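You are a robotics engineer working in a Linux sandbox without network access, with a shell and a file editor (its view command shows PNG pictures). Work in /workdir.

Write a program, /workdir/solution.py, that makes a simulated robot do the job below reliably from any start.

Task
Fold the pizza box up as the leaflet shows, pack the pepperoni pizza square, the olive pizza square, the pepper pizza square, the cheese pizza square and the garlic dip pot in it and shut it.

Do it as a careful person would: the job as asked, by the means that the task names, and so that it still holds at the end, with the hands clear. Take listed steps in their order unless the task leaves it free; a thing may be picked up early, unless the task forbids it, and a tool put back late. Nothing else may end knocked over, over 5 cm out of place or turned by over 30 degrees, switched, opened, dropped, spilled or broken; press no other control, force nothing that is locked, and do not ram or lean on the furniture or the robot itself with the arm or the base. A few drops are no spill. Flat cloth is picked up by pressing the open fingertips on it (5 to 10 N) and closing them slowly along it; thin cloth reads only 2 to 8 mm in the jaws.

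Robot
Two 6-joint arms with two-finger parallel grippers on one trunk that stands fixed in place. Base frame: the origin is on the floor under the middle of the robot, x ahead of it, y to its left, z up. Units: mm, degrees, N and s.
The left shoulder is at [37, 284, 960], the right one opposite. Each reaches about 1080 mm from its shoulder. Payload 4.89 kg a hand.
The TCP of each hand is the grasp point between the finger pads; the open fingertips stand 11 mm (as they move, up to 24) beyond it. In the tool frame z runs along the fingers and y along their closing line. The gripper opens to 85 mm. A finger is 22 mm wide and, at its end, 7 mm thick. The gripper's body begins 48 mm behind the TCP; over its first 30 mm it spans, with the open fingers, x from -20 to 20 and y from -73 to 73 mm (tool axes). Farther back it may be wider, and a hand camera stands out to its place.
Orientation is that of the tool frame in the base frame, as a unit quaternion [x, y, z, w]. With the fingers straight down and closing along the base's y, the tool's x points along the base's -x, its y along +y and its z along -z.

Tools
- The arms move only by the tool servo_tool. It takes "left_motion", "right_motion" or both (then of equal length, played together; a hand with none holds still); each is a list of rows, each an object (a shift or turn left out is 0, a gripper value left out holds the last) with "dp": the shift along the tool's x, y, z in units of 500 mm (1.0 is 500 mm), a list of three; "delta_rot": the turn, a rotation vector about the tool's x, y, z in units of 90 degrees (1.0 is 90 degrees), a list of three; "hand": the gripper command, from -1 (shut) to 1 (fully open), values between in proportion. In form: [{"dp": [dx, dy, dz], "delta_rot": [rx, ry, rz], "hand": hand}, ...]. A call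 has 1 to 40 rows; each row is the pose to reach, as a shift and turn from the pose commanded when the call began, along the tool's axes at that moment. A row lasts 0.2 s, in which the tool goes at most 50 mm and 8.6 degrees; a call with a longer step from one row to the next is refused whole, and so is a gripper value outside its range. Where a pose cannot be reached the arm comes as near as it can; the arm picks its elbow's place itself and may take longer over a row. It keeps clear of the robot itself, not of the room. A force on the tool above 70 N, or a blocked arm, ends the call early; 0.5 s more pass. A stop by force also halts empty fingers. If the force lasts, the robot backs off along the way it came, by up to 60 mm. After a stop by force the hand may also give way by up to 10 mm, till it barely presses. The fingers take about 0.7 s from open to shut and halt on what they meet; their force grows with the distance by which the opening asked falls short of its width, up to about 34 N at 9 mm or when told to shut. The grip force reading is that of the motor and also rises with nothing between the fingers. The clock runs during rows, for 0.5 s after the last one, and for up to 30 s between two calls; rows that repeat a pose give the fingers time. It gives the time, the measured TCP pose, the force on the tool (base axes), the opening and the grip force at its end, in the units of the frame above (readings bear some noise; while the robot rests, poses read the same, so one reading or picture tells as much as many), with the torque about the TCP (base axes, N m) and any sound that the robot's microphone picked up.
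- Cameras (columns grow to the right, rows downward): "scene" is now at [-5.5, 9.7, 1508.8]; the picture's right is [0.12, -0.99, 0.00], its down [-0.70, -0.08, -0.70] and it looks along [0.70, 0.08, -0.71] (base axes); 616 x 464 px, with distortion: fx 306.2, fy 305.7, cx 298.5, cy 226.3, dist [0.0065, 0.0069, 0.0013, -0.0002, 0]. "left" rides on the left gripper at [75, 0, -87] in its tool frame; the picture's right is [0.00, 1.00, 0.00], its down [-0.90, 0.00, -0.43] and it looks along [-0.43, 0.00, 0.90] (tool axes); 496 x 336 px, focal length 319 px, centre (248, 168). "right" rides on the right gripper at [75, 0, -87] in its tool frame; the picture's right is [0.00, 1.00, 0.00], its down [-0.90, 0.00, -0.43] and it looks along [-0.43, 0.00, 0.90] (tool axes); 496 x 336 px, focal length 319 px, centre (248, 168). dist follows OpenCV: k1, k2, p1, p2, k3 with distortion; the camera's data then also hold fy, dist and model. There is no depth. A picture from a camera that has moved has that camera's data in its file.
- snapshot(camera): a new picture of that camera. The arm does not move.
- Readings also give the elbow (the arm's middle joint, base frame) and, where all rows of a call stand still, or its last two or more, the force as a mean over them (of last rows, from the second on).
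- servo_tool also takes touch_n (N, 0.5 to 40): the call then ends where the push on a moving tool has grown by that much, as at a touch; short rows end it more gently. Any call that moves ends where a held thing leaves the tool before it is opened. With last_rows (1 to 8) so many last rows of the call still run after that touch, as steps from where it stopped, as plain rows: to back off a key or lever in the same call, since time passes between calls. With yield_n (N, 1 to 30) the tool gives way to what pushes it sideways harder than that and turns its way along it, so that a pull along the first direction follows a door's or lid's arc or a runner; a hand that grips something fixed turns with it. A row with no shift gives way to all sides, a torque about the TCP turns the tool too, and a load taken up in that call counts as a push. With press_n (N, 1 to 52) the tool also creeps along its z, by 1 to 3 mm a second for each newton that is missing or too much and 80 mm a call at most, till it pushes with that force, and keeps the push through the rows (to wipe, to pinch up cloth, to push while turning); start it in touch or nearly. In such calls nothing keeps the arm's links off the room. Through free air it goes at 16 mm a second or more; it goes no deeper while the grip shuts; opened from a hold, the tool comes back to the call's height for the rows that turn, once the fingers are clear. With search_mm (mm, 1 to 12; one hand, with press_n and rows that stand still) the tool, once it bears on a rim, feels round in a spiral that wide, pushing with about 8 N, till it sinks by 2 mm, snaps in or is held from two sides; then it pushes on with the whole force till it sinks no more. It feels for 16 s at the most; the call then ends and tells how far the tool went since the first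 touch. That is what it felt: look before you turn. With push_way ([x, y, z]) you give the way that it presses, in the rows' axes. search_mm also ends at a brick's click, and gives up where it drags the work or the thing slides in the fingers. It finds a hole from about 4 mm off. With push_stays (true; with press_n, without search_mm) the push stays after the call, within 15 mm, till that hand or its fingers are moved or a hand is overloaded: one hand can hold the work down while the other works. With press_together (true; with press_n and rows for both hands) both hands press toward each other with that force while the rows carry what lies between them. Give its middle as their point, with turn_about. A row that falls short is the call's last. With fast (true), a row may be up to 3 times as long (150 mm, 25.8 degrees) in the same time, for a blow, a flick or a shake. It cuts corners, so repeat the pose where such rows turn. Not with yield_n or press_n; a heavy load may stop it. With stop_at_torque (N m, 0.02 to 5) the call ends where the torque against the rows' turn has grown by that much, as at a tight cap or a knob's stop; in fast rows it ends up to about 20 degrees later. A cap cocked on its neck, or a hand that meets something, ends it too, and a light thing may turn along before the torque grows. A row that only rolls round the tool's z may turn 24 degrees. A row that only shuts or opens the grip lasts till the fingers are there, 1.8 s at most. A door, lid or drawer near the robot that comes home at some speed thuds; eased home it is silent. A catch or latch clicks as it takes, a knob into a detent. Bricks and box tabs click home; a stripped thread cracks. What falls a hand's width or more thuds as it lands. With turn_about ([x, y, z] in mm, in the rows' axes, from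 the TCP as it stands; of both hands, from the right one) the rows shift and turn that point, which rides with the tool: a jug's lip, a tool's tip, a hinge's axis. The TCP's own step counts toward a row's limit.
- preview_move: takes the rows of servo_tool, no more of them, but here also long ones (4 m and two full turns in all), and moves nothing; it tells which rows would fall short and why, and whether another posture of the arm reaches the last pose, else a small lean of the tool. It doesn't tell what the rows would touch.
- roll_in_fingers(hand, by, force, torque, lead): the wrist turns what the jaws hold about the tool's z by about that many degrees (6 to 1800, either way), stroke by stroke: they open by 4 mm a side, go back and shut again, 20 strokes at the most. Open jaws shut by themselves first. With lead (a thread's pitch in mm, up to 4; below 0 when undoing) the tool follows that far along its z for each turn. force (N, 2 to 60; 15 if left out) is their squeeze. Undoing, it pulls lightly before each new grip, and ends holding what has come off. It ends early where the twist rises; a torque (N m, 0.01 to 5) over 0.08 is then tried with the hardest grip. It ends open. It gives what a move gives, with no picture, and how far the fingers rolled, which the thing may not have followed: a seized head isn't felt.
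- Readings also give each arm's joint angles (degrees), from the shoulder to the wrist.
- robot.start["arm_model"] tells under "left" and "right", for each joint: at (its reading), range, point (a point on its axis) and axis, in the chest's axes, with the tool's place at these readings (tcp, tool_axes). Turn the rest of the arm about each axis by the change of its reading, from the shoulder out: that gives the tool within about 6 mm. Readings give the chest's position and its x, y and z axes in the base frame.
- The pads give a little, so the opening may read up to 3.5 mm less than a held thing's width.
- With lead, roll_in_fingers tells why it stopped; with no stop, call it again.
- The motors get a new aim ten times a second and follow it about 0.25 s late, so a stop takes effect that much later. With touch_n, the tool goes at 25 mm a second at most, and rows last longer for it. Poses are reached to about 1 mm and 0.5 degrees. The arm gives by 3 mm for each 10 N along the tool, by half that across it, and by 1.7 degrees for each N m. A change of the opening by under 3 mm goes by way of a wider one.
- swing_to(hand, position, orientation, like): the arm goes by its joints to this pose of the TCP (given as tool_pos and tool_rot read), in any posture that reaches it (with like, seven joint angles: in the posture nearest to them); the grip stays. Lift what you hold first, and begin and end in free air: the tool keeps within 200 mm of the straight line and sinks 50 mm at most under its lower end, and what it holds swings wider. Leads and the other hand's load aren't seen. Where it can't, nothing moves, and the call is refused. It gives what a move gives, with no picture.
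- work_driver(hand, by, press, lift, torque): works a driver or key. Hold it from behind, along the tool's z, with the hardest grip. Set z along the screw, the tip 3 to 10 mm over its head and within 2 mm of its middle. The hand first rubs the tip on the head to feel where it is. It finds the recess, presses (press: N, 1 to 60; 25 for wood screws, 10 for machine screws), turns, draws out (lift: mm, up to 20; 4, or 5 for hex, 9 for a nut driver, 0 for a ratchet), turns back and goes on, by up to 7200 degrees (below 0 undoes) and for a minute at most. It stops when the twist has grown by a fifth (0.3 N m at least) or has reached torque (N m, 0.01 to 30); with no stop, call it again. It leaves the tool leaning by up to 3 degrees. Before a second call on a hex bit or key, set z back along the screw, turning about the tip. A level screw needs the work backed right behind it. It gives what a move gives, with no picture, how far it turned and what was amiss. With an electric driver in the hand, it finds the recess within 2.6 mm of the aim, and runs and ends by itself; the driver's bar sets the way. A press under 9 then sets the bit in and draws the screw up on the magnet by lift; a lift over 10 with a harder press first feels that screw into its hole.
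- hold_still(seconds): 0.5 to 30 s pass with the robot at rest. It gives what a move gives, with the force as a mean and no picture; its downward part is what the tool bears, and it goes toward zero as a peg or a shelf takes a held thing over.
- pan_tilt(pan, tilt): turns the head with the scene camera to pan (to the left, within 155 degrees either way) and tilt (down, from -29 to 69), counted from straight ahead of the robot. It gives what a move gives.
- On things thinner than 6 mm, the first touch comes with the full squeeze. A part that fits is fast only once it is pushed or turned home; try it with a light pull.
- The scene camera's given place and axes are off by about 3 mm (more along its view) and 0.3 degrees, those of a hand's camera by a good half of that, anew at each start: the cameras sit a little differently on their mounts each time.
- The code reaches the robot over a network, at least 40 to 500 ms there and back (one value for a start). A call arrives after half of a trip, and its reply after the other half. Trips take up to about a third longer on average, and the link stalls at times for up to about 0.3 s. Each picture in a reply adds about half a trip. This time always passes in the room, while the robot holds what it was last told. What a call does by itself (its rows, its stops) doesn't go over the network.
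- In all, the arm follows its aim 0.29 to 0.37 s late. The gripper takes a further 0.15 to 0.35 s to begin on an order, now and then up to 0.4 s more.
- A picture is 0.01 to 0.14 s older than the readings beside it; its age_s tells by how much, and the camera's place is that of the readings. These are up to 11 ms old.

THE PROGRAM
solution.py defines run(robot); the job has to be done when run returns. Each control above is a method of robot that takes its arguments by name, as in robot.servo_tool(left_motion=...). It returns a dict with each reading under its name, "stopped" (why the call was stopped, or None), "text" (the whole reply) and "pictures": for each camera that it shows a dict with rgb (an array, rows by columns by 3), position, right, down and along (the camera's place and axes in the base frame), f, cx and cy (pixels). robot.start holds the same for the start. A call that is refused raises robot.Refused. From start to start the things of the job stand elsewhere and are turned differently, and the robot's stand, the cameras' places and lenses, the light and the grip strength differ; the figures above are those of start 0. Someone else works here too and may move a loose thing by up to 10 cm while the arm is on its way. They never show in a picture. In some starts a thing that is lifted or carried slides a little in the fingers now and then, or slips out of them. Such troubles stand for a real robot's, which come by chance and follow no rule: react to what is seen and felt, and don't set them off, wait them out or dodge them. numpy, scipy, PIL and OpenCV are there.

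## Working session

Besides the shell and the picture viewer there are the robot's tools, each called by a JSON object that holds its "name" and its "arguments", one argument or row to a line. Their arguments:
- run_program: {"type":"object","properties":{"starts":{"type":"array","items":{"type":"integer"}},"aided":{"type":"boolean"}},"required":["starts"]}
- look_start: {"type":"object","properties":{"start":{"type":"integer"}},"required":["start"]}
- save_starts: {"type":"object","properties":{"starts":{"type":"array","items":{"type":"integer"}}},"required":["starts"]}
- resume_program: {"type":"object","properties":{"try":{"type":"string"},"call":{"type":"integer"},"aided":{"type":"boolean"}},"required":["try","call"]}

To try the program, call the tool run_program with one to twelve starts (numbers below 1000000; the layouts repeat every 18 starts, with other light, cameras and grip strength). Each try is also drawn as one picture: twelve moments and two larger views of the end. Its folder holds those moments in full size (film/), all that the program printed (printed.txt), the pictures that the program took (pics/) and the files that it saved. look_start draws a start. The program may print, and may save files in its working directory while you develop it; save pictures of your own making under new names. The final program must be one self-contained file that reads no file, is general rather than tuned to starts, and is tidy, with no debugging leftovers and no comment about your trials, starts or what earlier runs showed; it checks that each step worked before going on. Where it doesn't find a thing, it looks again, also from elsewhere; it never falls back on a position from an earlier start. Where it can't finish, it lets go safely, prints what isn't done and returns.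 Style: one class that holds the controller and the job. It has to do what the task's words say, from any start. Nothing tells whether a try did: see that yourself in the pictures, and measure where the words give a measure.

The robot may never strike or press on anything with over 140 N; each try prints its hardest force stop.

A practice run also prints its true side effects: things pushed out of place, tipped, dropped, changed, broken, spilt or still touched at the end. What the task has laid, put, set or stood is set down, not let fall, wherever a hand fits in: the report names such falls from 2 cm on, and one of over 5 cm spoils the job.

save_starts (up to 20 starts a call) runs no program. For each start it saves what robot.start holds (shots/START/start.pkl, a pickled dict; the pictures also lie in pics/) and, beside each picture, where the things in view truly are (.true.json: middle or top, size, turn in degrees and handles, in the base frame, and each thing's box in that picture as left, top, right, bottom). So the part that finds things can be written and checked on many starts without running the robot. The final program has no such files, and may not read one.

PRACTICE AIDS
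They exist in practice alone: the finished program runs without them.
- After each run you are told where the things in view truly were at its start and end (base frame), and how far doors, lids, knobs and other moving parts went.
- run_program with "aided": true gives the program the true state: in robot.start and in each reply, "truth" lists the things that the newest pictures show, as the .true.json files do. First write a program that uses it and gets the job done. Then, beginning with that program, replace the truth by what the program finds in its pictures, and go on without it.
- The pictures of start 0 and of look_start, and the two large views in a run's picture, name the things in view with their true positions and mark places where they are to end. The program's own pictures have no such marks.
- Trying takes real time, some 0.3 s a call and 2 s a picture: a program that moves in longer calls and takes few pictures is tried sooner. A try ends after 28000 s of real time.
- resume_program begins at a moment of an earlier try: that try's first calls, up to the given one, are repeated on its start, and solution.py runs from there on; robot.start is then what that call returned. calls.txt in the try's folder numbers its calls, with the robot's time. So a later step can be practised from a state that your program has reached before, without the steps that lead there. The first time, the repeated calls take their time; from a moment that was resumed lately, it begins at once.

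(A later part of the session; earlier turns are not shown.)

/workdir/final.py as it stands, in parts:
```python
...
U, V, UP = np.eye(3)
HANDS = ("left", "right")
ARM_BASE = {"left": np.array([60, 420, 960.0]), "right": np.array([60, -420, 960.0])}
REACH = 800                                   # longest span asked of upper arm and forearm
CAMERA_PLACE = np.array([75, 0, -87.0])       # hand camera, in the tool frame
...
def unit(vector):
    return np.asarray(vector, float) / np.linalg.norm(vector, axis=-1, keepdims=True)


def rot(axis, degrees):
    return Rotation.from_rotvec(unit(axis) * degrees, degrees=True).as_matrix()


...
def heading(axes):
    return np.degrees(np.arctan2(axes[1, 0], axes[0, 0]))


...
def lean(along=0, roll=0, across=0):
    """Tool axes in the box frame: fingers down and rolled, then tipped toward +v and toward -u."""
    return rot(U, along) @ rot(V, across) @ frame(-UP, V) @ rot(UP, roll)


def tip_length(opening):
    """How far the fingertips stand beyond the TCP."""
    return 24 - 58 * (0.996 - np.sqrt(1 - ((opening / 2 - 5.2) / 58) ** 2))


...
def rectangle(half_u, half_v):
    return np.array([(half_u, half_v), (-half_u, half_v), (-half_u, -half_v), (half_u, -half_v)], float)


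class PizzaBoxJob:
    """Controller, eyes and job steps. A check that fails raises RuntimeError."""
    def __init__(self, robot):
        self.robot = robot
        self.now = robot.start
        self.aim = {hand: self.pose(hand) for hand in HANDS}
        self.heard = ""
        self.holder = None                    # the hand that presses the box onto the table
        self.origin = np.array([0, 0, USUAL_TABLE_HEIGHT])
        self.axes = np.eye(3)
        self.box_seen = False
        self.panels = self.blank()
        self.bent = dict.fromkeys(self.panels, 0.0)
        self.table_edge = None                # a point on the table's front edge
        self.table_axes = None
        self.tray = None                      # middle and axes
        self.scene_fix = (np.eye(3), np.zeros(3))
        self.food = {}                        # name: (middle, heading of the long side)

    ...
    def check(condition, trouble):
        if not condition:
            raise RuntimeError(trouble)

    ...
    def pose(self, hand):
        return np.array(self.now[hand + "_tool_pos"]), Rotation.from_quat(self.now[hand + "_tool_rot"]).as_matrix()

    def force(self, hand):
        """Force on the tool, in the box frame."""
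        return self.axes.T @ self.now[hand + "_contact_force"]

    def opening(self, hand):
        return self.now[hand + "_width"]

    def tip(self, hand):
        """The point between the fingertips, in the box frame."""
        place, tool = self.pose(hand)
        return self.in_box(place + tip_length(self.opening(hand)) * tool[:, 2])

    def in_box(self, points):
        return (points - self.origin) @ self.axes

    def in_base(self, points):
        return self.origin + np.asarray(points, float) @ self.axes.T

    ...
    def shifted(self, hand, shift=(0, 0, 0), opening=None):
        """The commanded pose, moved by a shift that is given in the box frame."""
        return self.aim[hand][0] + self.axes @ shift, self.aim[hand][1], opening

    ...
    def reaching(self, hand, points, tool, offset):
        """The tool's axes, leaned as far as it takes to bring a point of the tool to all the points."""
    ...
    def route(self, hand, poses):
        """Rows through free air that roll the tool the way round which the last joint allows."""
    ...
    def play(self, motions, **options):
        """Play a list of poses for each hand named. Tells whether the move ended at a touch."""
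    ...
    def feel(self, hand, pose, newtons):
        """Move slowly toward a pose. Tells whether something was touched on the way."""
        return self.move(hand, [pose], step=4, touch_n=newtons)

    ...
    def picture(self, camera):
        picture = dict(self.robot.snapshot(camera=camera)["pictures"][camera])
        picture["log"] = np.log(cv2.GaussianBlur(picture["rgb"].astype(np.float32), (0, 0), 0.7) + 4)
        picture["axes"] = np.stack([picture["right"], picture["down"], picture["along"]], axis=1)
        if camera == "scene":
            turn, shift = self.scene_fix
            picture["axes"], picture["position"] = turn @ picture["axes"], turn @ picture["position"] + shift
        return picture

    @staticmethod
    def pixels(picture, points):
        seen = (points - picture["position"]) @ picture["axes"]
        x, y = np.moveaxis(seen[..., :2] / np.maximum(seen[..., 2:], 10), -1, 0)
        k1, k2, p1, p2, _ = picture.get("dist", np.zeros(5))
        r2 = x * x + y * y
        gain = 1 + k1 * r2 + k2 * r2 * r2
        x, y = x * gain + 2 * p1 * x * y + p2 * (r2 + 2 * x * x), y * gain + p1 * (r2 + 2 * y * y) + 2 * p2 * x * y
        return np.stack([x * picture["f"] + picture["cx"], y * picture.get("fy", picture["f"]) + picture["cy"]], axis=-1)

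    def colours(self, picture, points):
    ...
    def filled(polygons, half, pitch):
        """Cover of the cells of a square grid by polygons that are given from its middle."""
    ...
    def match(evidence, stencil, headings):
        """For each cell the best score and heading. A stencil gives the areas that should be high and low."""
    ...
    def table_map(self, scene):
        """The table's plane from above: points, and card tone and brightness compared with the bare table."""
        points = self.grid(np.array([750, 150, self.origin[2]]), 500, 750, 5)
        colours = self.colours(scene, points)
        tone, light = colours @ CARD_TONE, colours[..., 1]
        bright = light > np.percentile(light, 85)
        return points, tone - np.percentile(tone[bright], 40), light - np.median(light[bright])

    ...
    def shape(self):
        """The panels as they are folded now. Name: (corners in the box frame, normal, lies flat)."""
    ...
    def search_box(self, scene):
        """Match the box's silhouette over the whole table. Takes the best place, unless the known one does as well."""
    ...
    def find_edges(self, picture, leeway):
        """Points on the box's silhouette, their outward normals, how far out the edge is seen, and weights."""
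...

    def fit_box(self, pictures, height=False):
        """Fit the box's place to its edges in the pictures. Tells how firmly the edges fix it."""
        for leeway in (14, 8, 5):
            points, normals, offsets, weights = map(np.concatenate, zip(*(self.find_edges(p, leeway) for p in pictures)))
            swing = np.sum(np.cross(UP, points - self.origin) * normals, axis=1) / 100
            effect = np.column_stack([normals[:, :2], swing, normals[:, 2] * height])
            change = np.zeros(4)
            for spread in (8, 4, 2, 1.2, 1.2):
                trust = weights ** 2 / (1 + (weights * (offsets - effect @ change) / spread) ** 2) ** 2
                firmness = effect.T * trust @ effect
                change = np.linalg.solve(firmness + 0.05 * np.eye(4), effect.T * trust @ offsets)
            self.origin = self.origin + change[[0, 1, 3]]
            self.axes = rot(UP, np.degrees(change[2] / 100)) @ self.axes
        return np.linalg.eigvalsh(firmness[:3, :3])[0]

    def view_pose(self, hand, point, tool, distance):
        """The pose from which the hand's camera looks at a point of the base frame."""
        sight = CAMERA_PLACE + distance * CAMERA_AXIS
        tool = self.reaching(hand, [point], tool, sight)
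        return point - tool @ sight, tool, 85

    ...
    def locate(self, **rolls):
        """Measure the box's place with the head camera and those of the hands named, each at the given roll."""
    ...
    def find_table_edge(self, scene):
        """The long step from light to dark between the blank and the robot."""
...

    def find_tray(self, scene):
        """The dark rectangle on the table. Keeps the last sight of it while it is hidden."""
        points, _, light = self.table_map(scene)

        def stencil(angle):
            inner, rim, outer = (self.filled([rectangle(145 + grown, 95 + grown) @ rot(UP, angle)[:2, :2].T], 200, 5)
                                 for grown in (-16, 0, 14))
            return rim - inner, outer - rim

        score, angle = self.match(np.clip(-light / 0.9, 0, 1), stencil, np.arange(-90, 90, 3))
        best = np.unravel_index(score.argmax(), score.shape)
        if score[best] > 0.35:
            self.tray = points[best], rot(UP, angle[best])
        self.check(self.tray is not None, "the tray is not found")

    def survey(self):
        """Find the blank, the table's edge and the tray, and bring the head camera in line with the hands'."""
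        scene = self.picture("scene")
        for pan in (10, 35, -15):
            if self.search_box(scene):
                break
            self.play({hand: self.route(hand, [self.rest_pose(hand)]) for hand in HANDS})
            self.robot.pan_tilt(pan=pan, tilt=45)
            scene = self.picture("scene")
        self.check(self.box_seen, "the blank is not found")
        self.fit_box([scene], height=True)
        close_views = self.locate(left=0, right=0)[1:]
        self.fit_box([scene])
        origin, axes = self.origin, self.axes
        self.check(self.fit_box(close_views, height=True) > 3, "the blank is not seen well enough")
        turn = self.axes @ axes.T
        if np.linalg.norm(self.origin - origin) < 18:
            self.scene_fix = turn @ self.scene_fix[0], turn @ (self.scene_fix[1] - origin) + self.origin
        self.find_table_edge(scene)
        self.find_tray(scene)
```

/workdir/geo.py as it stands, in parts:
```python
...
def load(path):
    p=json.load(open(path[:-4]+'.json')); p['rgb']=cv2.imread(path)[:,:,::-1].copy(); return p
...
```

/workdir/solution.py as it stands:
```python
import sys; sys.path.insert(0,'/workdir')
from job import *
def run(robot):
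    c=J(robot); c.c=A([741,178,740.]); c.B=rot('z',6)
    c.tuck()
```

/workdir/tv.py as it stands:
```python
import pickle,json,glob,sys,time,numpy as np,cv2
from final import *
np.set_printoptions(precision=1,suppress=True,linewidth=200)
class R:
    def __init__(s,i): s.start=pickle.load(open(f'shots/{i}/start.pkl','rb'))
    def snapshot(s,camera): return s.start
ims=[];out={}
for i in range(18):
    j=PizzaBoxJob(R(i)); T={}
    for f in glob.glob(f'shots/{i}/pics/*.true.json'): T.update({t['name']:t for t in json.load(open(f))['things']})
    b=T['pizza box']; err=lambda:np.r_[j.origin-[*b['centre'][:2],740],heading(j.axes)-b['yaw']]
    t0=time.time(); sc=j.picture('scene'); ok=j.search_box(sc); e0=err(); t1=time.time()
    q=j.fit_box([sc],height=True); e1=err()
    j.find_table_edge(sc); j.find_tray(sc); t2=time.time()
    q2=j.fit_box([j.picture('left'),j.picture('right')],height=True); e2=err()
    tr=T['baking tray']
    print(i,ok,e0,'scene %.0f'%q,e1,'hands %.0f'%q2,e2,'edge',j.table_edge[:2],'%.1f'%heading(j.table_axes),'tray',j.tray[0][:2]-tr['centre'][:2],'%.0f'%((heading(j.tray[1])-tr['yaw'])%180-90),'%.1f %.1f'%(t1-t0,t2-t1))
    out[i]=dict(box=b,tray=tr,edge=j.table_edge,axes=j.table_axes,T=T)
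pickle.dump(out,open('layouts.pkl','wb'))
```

```bash
cd /workdir; sed -i "s/tr=T\['baking tray'\]/tr=T.get('baking tray',dict(centre=j.tray[0],yaw=heading(j.tray[1])+90))/" tv.py; python tv.py
```

```text
0 True [-4. -1.  0.  0.] scene 12 [-3.1  1.8 -1.9 -0.7] hands 25 [-0.7  2.1 -3.1 -0.4] edge [578.  188.6] -0.7 tray [ 0. -1.] 0 0.2 0.3
1 True [11.  5.  0. -1.] scene 13 [6.2 4.9 2.4 0.2] hands 39 [ 0.4 -2.3  0.  -0. ] edge [583.7 218.9] -0.3 tray [12.  2.] 1 0.2 0.3
2 True [12.  2.  0.  0.] scene 14 [8.6 1.7 1.3 0.1] hands 18 [-0.6 -4.  -4.3 -0.3] edge [587.2 247.2] 0.1 tray [0. 0.] 0 0.2 0.3
3 True [-1.  1.  0. -3.] scene 10 [ 1.   1.9 -3.  -0.4] hands 20 [ 2.2 -4.7 -2.2 -0.8] edge [583.1 248.4] -1.1 tray [0. 0.] 0 0.2 0.3
4 True [2. 7. 0. 1.] scene 11 [-0.8  4.9 -1.8 -0. ] hands 34 [-3.3  2.4 -0.9  0. ] edge [584.3 335.5] -44.5 tray [2. 3.] -1 0.2 0.3
5 True [9. 3. 0. 3.] scene 6 [ 4.8  8.4 -2.3  0.2] hands 47 [-3.6 -1.5  3.4  0.4] edge [637.8 387.5] -45.5 tray [6. 7.] 0 0.2 0.3
6 True [11.  6.  0.  1.] scene 14 [ 9.   5.6  1.8 -0.1] hands 36 [-1.8 -3.1  0.2  0.2] edge [586.9 270.7] -1.1 tray [9. 6.] 1 0.2 0.3
7 True [0. 7. 0. 1.] scene 10 [ 0.5  8.7 -1.7 -0.2] hands 35 [-1.1 -1.8 -0.8 -0.1] edge [579.4 183.9] 0.3 tray [0. 0.] 0 0.2 0.3
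8 True [10.  4.  0.  1.] scene 8 [ 5.8  3.5 -1.7  0.3] hands 18 [ 0.4 -1.5 -0.3 -0. ] edge [585.1 177.3] 0.0 tray [12.  1.] -1 0.2 0.3
9 True [ 3.  8.  0. -2.] scene 12 [-0.   7.9  0.4 -0.8] hands 28 [-2.2 -2.4  1.7 -0.1] edge [583.4 206.6] -1.0 tray [4. 7.] 0 0.2 0.3
10 True [ 3. -3.  0. -2.] scene 6 [ 6.   0.5 -7.3  0.1] hands 47 [-1.9 -4.1 -0.5 -0.2] edge [585.8 256.9] -0.2 tray [0. 0.] 0 0.3 0.3
11 True [-1.  1.  0. -0.] scene 10 [ 1.4  4.5 -4.1 -0.2] hands 20 [-2.9 -3.   1.  -0.3] edge [581.4 147.1] -0.2 tray [0. 0.] 0 0.2 0.3
12 True [ 8.  7.  0. -1.] scene 8 [ 6.1  9.2  3.6 -0.5] hands 39 [ 0.2 -0.3  2.4 -0.1] edge [572.9 320.8] -45.3 tray [571. 872.] -53 0.2 0.3
13 True [ 1. -3.  0.  0.] scene 14 [ 1.4 -4.3  0.1  0.2] hands 38 [-0.9 -2.9  3.9  0.2] edge [580.5  76.1] 0.2 tray [ 5. -9.] 0 0.3 0.3
14 True [ 4.  7.  0. -1.] scene 6 [ 0.5  6.4 -1.  -0.1] hands 25 [ 0.5 -3.9 -1.7 -0.2] edge [630.8 116.9] 0.2 tray [0. 0.] 0 0.3 0.3
15 True [11.  6.  0.  3.] scene 12 [1.5 3.6 5.5 0.1] hands 19 [-0.7 -2.4 -0.2  0.4] edge [580.9 323.3] -0.7 tray [4. 2.] -1 0.3 0.4
16 True [-4. -6.  0.  1.] scene 12 [-2.2 -4.6 -4.6  0.2] hands 35 [ 0.7 -0.6 -0.3  0.3] edge [626. 212.] 0.7 tray [ 1. -4.] -1 0.3 0.3
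17 True [-4.  5.  0.  1.] scene 11 [-4.1  2.3 -5.6  0.6] hands 35 [-0.4 -1.   1.4  0.5] edge [624.6 204.5] 0.3 tray [0. 0.] 0 0.2 0.3
```

```bash
cd /workdir; cat > t2.py <<'E'
import pickle,json,glob,sys,time,numpy as np,cv2,collections
from final import *
np.set_printoptions(precision=1,suppress=True,linewidth=200)
class R:
    def __init__(s,i): s.start=pickle.load(open(f'shots/{i}/start.pkl','rb'))
    def snapshot(s,camera): return s.start
L=pickle.load(open('layouts.pkl','rb'))
acc=collections.defaultdict(list); ims=[]
for i in range(18):
    j=PizzaBoxJob(R(i)); b=L[i]['box']
    j.origin=np.array([*b['centre'][:2],740.]); j.axes=rot(UP,b['yaw'])
    ps=[j.picture('left'),j.picture('right')]
    o=j.origin; j.fit_box(ps); j.origin=o
    for p in ps:
        P,N,O,W=j.find_edges(p,6)
        B=j.in_box(P); n=N@j.axes
        for name,(c,_,_) in j.shape().items():
            for k,(a,e) in enumerate(zip(c,np.roll(c,1,axis=0))):
                t=unit(e-a); d=np.linalg.norm(np.cross(B-a,t),axis=1); s=(B-a)@t
                m=(d<.1)&(s>0)&(s<np.linalg.norm(e-a))
                if m.sum()>=2: acc[(str(name),tuple(a[:2]),tuple(e[:2]))].append(np.median(O[m]/np.linalg.norm(n[m,:2],axis=1)))
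    if i in(1,5,10,12):
        p=ps[0]; im=cv2.resize(p['rgb'][...,::-1],None,fx=1.5,fy=1.5,interpolation=cv2.INTER_CUBIC)
        P,N,O,W=j.find_edges(p,6)
        for q in j.pixels(p,P): cv2.circle(im,tuple(np.int32((q+.5)*1.5)),1,(0,0,255),-1)
        for q in j.pixels(p,P+N*O[:,None]): cv2.circle(im,tuple(np.int32((q+.5)*1.5)),1,(255,0,0),-1)
        ims.append(im)
for k,v in sorted(acc.items()):
    print(k[0],np.array(k[1]),np.array(k[2]),len(v),'%.1f +-%.1f'%(np.mean(v),np.std(v)))
cv2.imwrite('v/a.png',np.vstack([np.hstack(ims[:2]),np.hstack(ims[2:])]))
E
python t2.py
```

```text
('ear', -1, -1) [-141.5 -136. ] [-141.5  -98. ] 24 1.9 +-1.7
('ear', -1, -1) [-131. -156.] [-141.5 -136. ] 23 3.2 +-1.8
('ear', -1, -1) [ -99. -156.] [-131. -156.] 24 2.3 +-2.3
('ear', -1, 1) [-141.5  136. ] [-141.5   98. ] 17 1.6 +-1.2
('ear', -1, 1) [-131.  156.] [-141.5  136. ] 14 0.2 +-1.6
('ear', -1, 1) [-99. 156.] [-131.  156.] 17 -3.0 +-1.5
('ear', 1, -1) [  99. -156.] [ 131. -156.] 19 2.1 +-2.3
('ear', 1, -1) [ 131. -156.] [ 141.5 -136. ] 19 0.8 +-2.9
('ear', 1, -1) [ 141.5 -136. ] [141.5 -98. ] 22 -0.9 +-3.4
('ear', 1, 1) [ 99. 156.] [131. 156.] 14 -3.4 +-1.7
('ear', 1, 1) [131. 156.] [141.5 136. ] 16 -1.7 +-2.4
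('ear', 1, 1) [141.5 136. ] [141.5  98. ] 19 -0.7 +-2.3
('side', -1) [-144.5   98. ] [-144.5  -98. ] 24 0.5 +-1.5
('side', 1) [144.5  98. ] [144.5 -98. ] 24 -2.0 +-3.0
('wing', -1) [-131.  200.] [-115.  175.] 13 2.5 +-1.6
('wing', -1) [-131.  320.] [-131.  200.] 13 1.5 +-1.4
('wing', -1) [-115.  175.] [-92. 157.] 15 4.2 +-1.2
('wing', -1) [-92. 335.] [-131.  320.] 8 1.5 +-1.2
('wing', 1) [ 92. 157.] [ 92. 335.] 3 0.7 +-0.8
('wing', 1) [ 92. 335.] [131. 320.] 12 -0.8 +-2.5
('wing', 1) [115. 175.] [ 92. 157.] 12 3.4 +-1.7
('wing', 1) [131. 200.] [115. 175.] 12 0.9 +-2.4
('wing', 1) [131. 320.] [131. 200.] 16 -0.8 +-2.3
flap [-86.  342.4] [-75.  381.5] 7 1.9 +-1.9
flap [-75.  381.5] [ 75.  381.5] 10 0.1 +-2.3
flap [ 75.  381.5] [ 86.  342.4] 9 -0.9 +-2.4
inner [ -93.  -156.3] [ -90. -201.] 25 1.9 +-1.8
inner [ -90. -201.] [ -69. -201.] 21 2.4 +-1.8
inner [ -69. -204.] [ -36. -204.] 18 1.9 +-1.9
inner [ -36. -201.] [  36. -201.] 19 1.4 +-1.8
inner [  36. -204.] [  69. -204.] 14 1.0 +-2.2
inner [  69. -201.] [  90. -201.] 11 0.8 +-2.5
inner [  90. -201.] [  93.  -156.3] 20 -1.2 +-2.2
lid [-92.  149.5] [-92.  342.4] 9 1.9 +-1.4
lid [-92.  342.4] [ 92.  342.4] 10 0.6 +-2.2
lid [ 92.  342.4] [ 92.  149.5] 9 -1.0 +-1.5
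```

View /workdir/v/a.png

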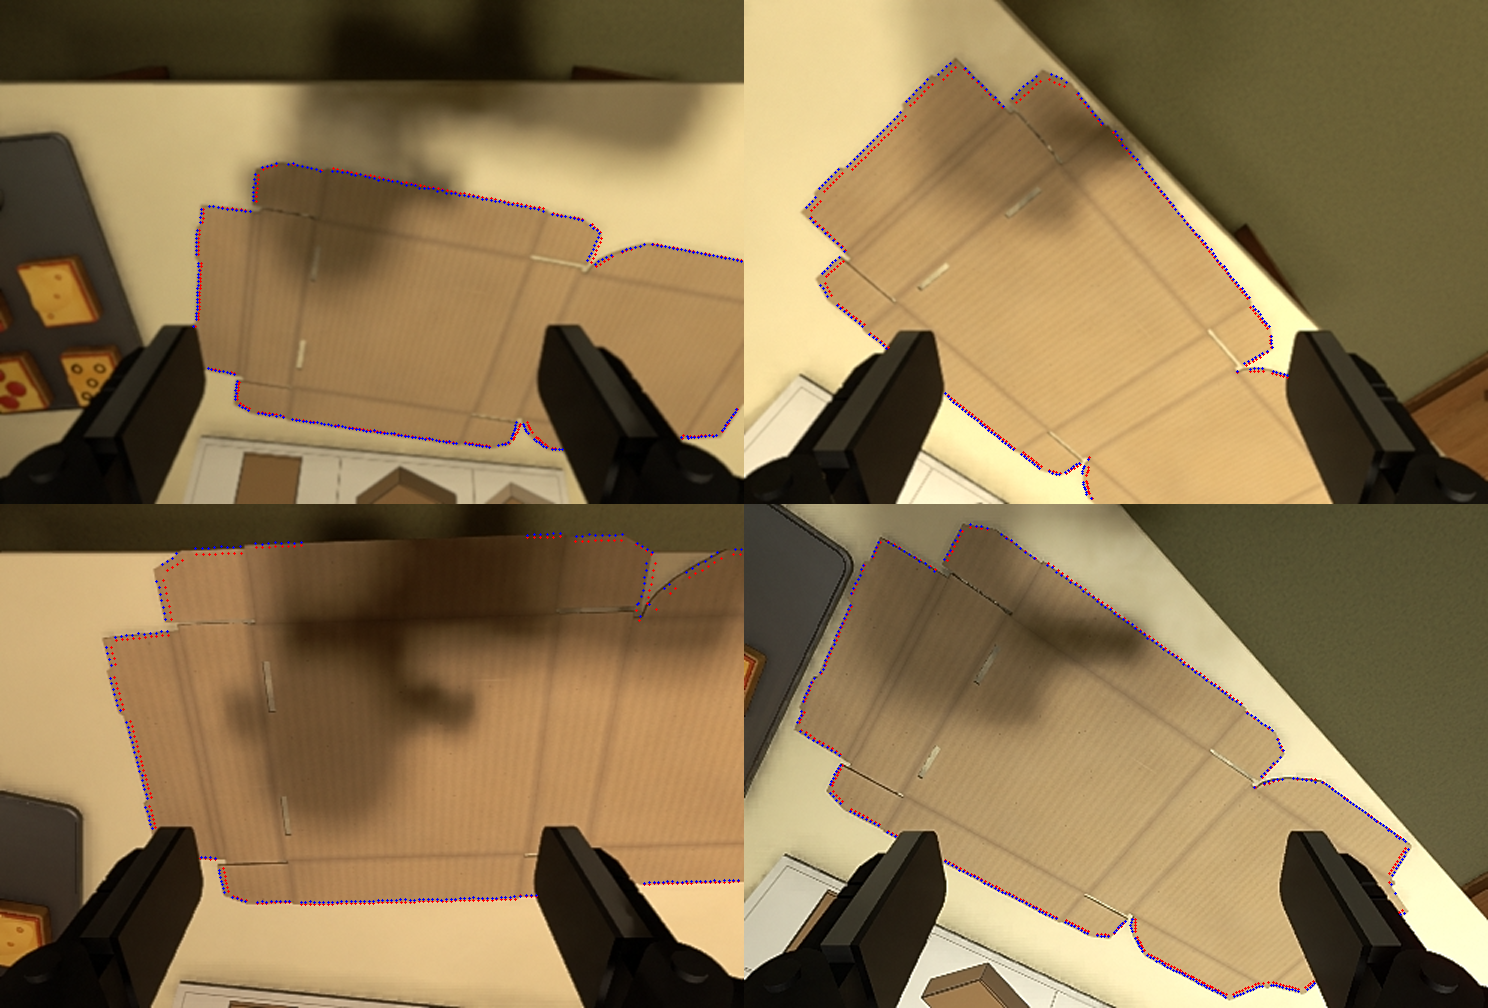

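```bash
cd /workdir; python - <<'E'
s=open('final.py').read()
def rep(a,b):
    global s
    assert s.count(a)==1,(a,s.count(a)); s=s.replace(a,b)
rep('''HANDS = ("left", "right")
''','''HANDS = ("left", "right")
CAMERAS = ("scene", *HANDS)
''')
rep('''        self.scene_fix = (np.eye(3), np.zeros(3))
''','''        self.mounts = {camera: np.zeros(6) for camera in CAMERAS}     # measured shift and turn of each camera
''')
rep('''        if camera == "scene":
            turn, shift = self.scene_fix
            picture["axes"], picture["position"] = turn @ picture["axes"], turn @ picture["position"] + shift
        return picture
''','''        picture["camera"] = camera
        self.remount(picture, self.mounts[camera])
        return picture

    @staticmethod
    def remount(picture, change):
        """Shift and turn a picture's camera along its own axes."""
        picture["position"] = picture["position"] + picture["axes"] @ change[:3]
        picture["axes"] = picture["axes"] @ Rotation.from_rotvec(change[3:]).as_matrix()
''')
rep('''        return np.stack([x * picture["f"] + picture["cx"], y * picture.get("fy", picture["f"]) + picture["cy"]], axis=-1)
''','''        focal = picture["f"], picture.get("fy", picture["f"])
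        return np.stack([x, y], axis=-1) * focal + (picture["cx"] - 0.5, picture["cy"] - 0.5)
''')
a=s.index('    def fit_box('); b=s.index('    def view_pose(')
s=s[:a]+'''    def fit_box(self, pictures, height=False, mounts=False):
        """Fit the box's place to its edges, if asked also the table's height and the cameras' mounts.

        Tells how firmly the edges fix the place.
        """
        mount_scatter = np.repeat([1.2, 0.002, 0.6, 0.001, 0.6, 0.001], 3)
        pull = np.r_[0.05, 0.05, 0.05, 0.05, mount_scatter ** -2]
        for leeway in (14, 8, 5):
            effects, offsets, weights = [], [], []
            for picture in pictures:
                points, normals, offset, weight = self.find_edges(picture, leeway)
                effect = np.zeros((len(points), 22))
                effect[:, :3] = normals * (1, 1, height)
                effect[:, 3] = np.cross(points - self.origin, normals)[:, 2] / 100
                first = 4 + 6 * CAMERAS.index(picture["camera"])
                effect[:, first:first + 3] = -normals @ picture["axes"] * mounts
                effect[:, first + 3:first + 6] = np.cross(normals, points - picture["position"]) @ picture["axes"] * mounts
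                effects.append(effect), offsets.append(offset), weights.append(weight)
            effect, offsets, weights = map(np.concatenate, (effects, offsets, weights))
            so_far = np.concatenate([np.zeros(4), *self.mounts.values()]) * mounts
            change = np.zeros(22)
            for spread in (8, 4, 2, 1.2, 1.2):
                trusted = effect.T * weights ** 2 / (1 + (weights * (offsets - effect @ change) / spread) ** 2) ** 2
                change = np.linalg.solve(trusted @ effect + np.diag(pull), trusted @ offsets - pull * so_far)
            self.origin = self.origin + change[:3]
            self.axes = rot(UP, np.degrees(change[3] / 100)) @ self.axes
            for camera, mount in zip(CAMERAS, change[4:].reshape(3, 6)):
                self.mounts[camera] = self.mounts[camera] + mount
                for picture in pictures:
                    self.remount(picture, mount * (picture["camera"] == camera))
        return np.linalg.eigvalsh(trusted[[0, 1, 3]] @ effect[:, [0, 1, 3]])[0]

'''+s[b:]
a=s.index('    def find_tray(')
s=s[:a]+'''    def find_tray(self, scene):
        """The dark rectangle on the table. While it is hidden, the last sight of it stands."""
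        points, _, light = self.table_map(scene)

        def stencil(angle):
            inner, rim, outer = (self.filled([rectangle(145 + grown, 95 + grown) @ rot(UP, angle)[:2, :2].T], 200, 5)
                                 for grown in (-16, 0, 14))
            return rim - inner, outer - rim

        score, angle = self.match(np.clip(-light / 0.9, 0, 1), stencil, np.arange(-90, 90, 3))
        depth, beside = ((points - self.table_edge) @ self.table_axes[:, axis] for axis in (0, 1))
        score *= (depth > 60) & (depth < 520) & (beside < -150)
        best = np.unravel_index(score.argmax(), score.shape)
        if score[best] > 0.35:
            self.tray = points[best], rot(UP, angle[best])
        self.check(self.tray is not None, "the tray is not found")

    def rest_pose(self, hand):
        """A pose beside the head camera's view of the table."""
        return ARM_BASE[hand] + (430, 0, 130), lean(), 85

    def survey(self):
        """Find the blank, the table's edge and the tray with the head camera."""
        for pan in (None, 10, 35, -15):
            if pan is not None:
                self.play({hand: self.route(hand, [self.rest_pose(hand)]) for hand in HANDS})
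                self.robot.pan_tilt(pan=pan, tilt=45)
            scene = self.picture("scene")
            if self.search_box(scene) and self.fit_box([scene], height=True) > 2:
                self.find_table_edge(scene)
                self.find_tray(scene)
                return
        self.check(False, "the blank is not found")

    def calibrate(self):
        """Measure the cameras' mounts from views of the flat blank at two rolls of each hand."""
        pictures = self.locate(left=0, right=0)
        origin = self.origin
        pictures += self.locate(left=90, right=-90)
        self.check(np.linalg.norm(self.origin - origin) < 8, "the blank moved between two looks")
        self.fit_box(pictures, mounts=True)
        self.find_table_edge(pictures[-3])
        self.find_tray(pictures[-3])

    # ------------------------------------------------------------------ placing and holding the box

    def place_by_edge(self, depth, gap):
        """The place that far in from the table's edge whose distance from the tray along the edge is the gap."""
        middle, axes = self.tray
        corners = middle + rectangle(145, 95) @ axes[:, :2].T
        rim = np.concatenate([np.linspace(a, b, 20) for a, b in zip(corners, np.roll(corners, 1, axis=0))])
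        u, v, _ = ((rim - self.table_edge) @ self.table_axes).T
        clearance = np.clip(abs(u - depth) - 160, 0, 120) / 2
        return (self.table_edge + self.table_axes @ (depth, np.max(v - clearance) + gap, 0)) * (1, 1, 0) + self.origin * UP

    def work_place(self):
        """Where the box should lie: middle and axes."""
        return self.place_by_edge(118, 246), self.table_axes

    def well_placed(self, slack=1.0):
        origin, axes = self.work_place()
        u, v, _ = (self.origin - origin) @ axes / slack
        return abs(u) < 9 and -10 < v < 25 and abs(heading(axes.T @ self.axes)) < 3 * slack

    def drag(self):
        """Slide the box to its work place under a fingertip of each hand."""
        origin, axes = self.work_place()
        twist = heading(self.axes.T @ axes)
        count = int(max(2, np.linalg.norm(origin - self.origin) / 14, abs(twist) / 2.5))
        on_lid = [spot for spot in ((0, 250, 3), (60, 250, 3), (80, 200, 3), (80, 165, 3))
                  if (self.in_base(spot) - self.table_edge) @ self.table_axes[:, 0] > 25]
        spots = {"left": (on_lid or [(80, 125, 3)])[0], "right": (0, -45 if self.bent["front"] else -125, 3)}
        paths = {hand: [self.origin + (origin - self.origin) * part + self.axes @ rot(UP, twist * part) @ spot
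                        for part in np.linspace(0, 1, count + 1)] for hand, spot in spots.items()}
        tools = {hand: self.reaching(hand, [paths[hand][0] + 70 * UP, paths[hand][-1] + 70 * UP],
                                     axes @ lean(tilt), tip_length(0) * UP) for hand, tilt in zip(HANDS, (-8, 8))}
        above = lambda hand, height: (paths[hand][0] + height * UP - tip_length(0) * tools[hand][:, 2], tools[hand], 0)
        start = 65 if self.bent["side", -1] else 22
        self.play({hand: self.route(hand, [above(hand, 110), above(hand, start)]) for hand in HANDS})
        for hand in HANDS:
            self.check(self.feel(hand, above(hand, -16), 4) and self.tip(hand)[2] < 20, "no card under the finger")
        corner = 11 * abs(tools["left"][2, 0]) + 6.5 * abs(tools["left"][2, 1])
        self.origin = self.origin + (self.tip("left")[2] - corner - 3) * UP
        self.play({hand: [(self.aim[hand][0] + point - path[0], tools[hand], None) for point in path[:1] * 3 + path]
                   for hand, path in paths.items()}, press_n=10)
        self.origin, self.axes = origin * (1, 1, 0) + self.origin * UP, axes
        self.play({hand: [self.shifted(hand, height * UP) for height in (10, 40, 80, 120)] for hand in HANDS})
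        self.aim = {hand: self.pose(hand) for hand in HANDS}

    def lay_out(self):
        """Bring the blank within reach of both hands, square to the table."""
        self.survey()
        self.drag()
        self.calibrate()
'''
open('final.py','w').write(s)
E
cat > devtail.py <<'E'

# ======================= development tail (not part of the final program)
import pickle, time, traceback
np.set_printoptions(precision=1,suppress=True,linewidth=220)
class Rob:
    def __init__(s,r): s.r=r; s.start=r.start; s.Refused=r.Refused; s.n=0; s.T={}; s.fresh={}; s.note(r.start)
    def note(s,o):
        t=o.get('truth')
        if t:
            if isinstance(t,dict): t=t['things']
            d={x['name']:x for x in t}; s.T.update(d); s.fresh.update(d)
    def __getattr__(s,k):
        f=getattr(s.r,k)
        def g(**kw):
            o=f(**kw); s.n+=1
            if k=='snapshot': s.note(o)
            else: s.fresh={}
            return o
        return g
KEEP=('aim','heard','holder','origin','axes','box_seen','bent','table_edge','table_axes','tray','mounts','food')
class Dev(PizzaBoxJob):
    npic=0
    def state(s): return {k:getattr(s,k) for k in KEEP}
    def send(s,motions,options):
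        import sys as _s
        f=_s._getframe(1); names=[]
        while f:
            n=f.f_code.co_name
            if n not in('play','move','send','feel','travel','<dictcomp>','<lambda>'): names.append(f'{n}:{f.f_lineno}')
            if len(names)>=1: break
            f=f.f_back
        super().send(motions,options)
        st=s.now['stopped'] or ''
        for h,x in motions.items():
            o='left' if h=='right' else 'right'
            print(f"#{s.robot.n} {s.now['time']:.0f}s {names[0]} {h[0]} tip{s.tip(h)} e{s.axes.T@(s.pose(h)[0]-x[-1][0])} F{s.force(h)} w{s.opening(h):.0f} j{s.now[h+'_joint angles'][-1]:.0f}"+(f" oF{s.force(o)}" if len(motions)==1 and s.holder else ''),'TOUCH' if 'as was asked' in st else st[:110],*[l[:200] for l in s.now['text'].split('\n') if any(k in l.lower() for k in('heard','short','out of reach'))])
    def picture(s,camera):
        p=super().picture(camera)
        pickle.dump(dict(pic={k:v for k,v in p.items() if k!='log'},state=s.state(),truth=dict(s.robot.fresh)),open(f'p{s.robot.n:03d}_{camera}.pkl','wb'))
        return p
    def truth(s):
        b=s.robot.fresh.get('pizza box')
        e='' if not b else f"err{np.r_[s.axes.T@(s.origin-[*b['centre'][:2],740]),heading(s.axes)-b['yaw']]}"
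        return e+' '+' '.join(''.join(w[0] for w in n[10:].split()).upper()+'=%.0f'%x['now'] for n,x in sorted(s.robot.fresh.items()) if 'now' in x and abs(x['now'])>2)
    def fit_box(s,pictures,**kw):
        q=super().fit_box(pictures,**kw)
        print(f"   FIT {''.join(p['camera'][0] for p in pictures)} {kw or ''} q={q:.1f} {s.origin} {heading(s.axes):.1f}",s.truth())
        return q
E
cat > mk.py <<'E'
import sys
src=open('final.py').read()
if 'def run(robot)' in src: src=src[:src.index('def run(robot)')]
open('solution.py','w').write(src+open('devtail.py').read()+open(sys.argv[1]).read())
E
cat > e1.py <<'E'
def run(robot):
    j=Dev(Rob(robot)); t=time.time()
    try:
        j.lay_out()
        print('mounts',{k:np.r_[v[:3],np.degrees(v[3:])*10] for k,v in j.mounts.items()})
        print('work',j.work_place()[0],heading(j.table_axes),j.well_placed(),'tray',j.tray[0])
    except Exception: traceback.print_exc(file=__import__('sys').stdout)
    print('real',t,time.time()-t)
E
python mk.py e1.py; sed -i 's/j.fit_box(\[j.picture/j.fit_box([j.picture/' tv.py; python tv.py | cut -c1-200
```

```text
0 True [-4. -1.  0.  0.] scene 11 [-4.4 -0.2 -2.9 -0.7] hands 25 [ 0.1  2.8 -2.7 -0.4] edge [577.2 186.5] -0.7 tray [-5. -1.] 0 0.3 0.4
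1 True [ 6.  5.  0. -1.] scene 13 [5.4 3.1 0.6 0.2] hands 38 [ 1.  -1.6  0.5 -0. ] edge [583.  217.2] -0.3 tray [12.  2.] 1 0.3 0.4
2 True [12. -3.  0.  0.] scene 13 [ 7.1 -0.1  0.1  0.2] hands 18 [-0.3 -3.1 -3.8 -0.2] edge [586.  245.4] 0.2 tray [0. 0.] 0 0.3 0.3
3 True [-6. -4.  0. -3.] scene 10 [ 0.1 -0.1 -4.5 -0.4] hands 20 [ 2.6 -4.  -1.8 -0.8] edge [581.5 243.6] -0.4 tray [0. 0.] 0 0.3 0.4
4 True [-3.  2.  0.  1.] scene 12 [-1.4  2.9 -3.8  0. ] hands 34 [-2.7  3.  -0.5  0. ] edge [583.2 333.9] -44.5 tray [2. 3.] -1 0.3 0.4
5 True [ 4. -2.  0.  3.] scene 5 [ 4.5  6.7 -4.   0.2] hands 48 [-3.2 -0.9  3.7  0.4] edge [637.6 386. ] -45.6 tray [6. 2.] 0 0.3 0.4
6 True [11.  1.  0.  1.] scene 13 [ 8.4  3.9  0.3 -0.1] hands 35 [-1.4 -2.5  0.6  0.3] edge [586.1 268.9] -1.1 tray [9. 6.] 1 0.3 0.4
7 True [0. 7. 0. 1.] scene 10 [-0.8  6.7 -3.1 -0.2] hands 34 [-0.6 -1.2 -0.4 -0.1] edge [578.3 181.9] 0.3 tray [0. 0.] 0 0.3 0.4
8 True [ 5. -1.  0.  1.] scene 8 [ 4.2  1.2 -3.   0.3] hands 18 [ 0.8 -0.6  0.4 -0. ] edge [583.8 175. ] 0.0 tray [7. 1.] -1 0.3 0.4
9 True [-2.  3.  0. -2.] scene 12 [-0.7  6.1 -1.1 -0.8] hands 29 [-1.5 -1.8  2.1 -0.1] edge [582.9 204.9] -1.1 tray [-1.  7.] 0 0.3 0.4
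10 True [-2. -3.  0. -2.] scene 6 [ 5.2 -1.7 -9.6  0.1] hands 46 [-1.4 -3.5 -0.1 -0.2] edge [585.3 254.6] -0.2 tray [0. 0.] 0 0.3 0.4
11 True [-1.  1.  0. -0.] scene 10 [ 1.2  2.2 -6.5 -0.1] hands 20 [-2.4 -2.3  1.4 -0.3] edge [581.4 144.6] -0.1 tray [0. 0.] 0 0.3 0.3
12 True [ 8.  7.  0. -1.] scene 8 [ 5.4  7.4  2.  -0.5] hands 38 [ 0.7  0.3  2.9 -0.1] edge [572.  319.2] -45.3 tray [6. 7.] 1 0.3 0.3
13 True [ 1. -8.  0.  0.] scene 14 [ 0.5 -6.1 -1.5  0.1] hands 39 [-0.3 -2.2  4.3  0.2] edge [579.9  74.5] 0.1 tray [ 5. -9.] 0 0.3 0.4
14 True [-1.  2.  0. -1.] scene 6 [-0.2  4.  -3.4 -0.1] hands 25 [ 1.1 -3.3 -1.5 -0.1] edge [630.3 114.6] 0.1 tray [0. 0.] 0 0.2 0.3
15 True [11.  1.  0.  3.] scene 12 [1.  2.  3.8 0. ] hands 19 [-0.2 -1.5  0.4  0.4] edge [580.6 321.7] -0.7 tray [4. 2.] -1 0.3 0.3
16 True [-4. -6.  0.  1.] scene 12 [-3.1 -6.5 -5.8  0.3] hands 37 [1.3 0.1 0.1 0.3] edge [625.1 209.9] 0.8 tray [ 1. -9.] -1 0.3 0.3
17 True [-9.  0.  0.  1.] scene 11 [-3.9  0.4 -7.9  0.6] hands 36 [ 0.1 -0.4  1.8  0.6] edge [624.9 204.5] -0.4 tray [0. 0.] 0 0.2 0.3
```

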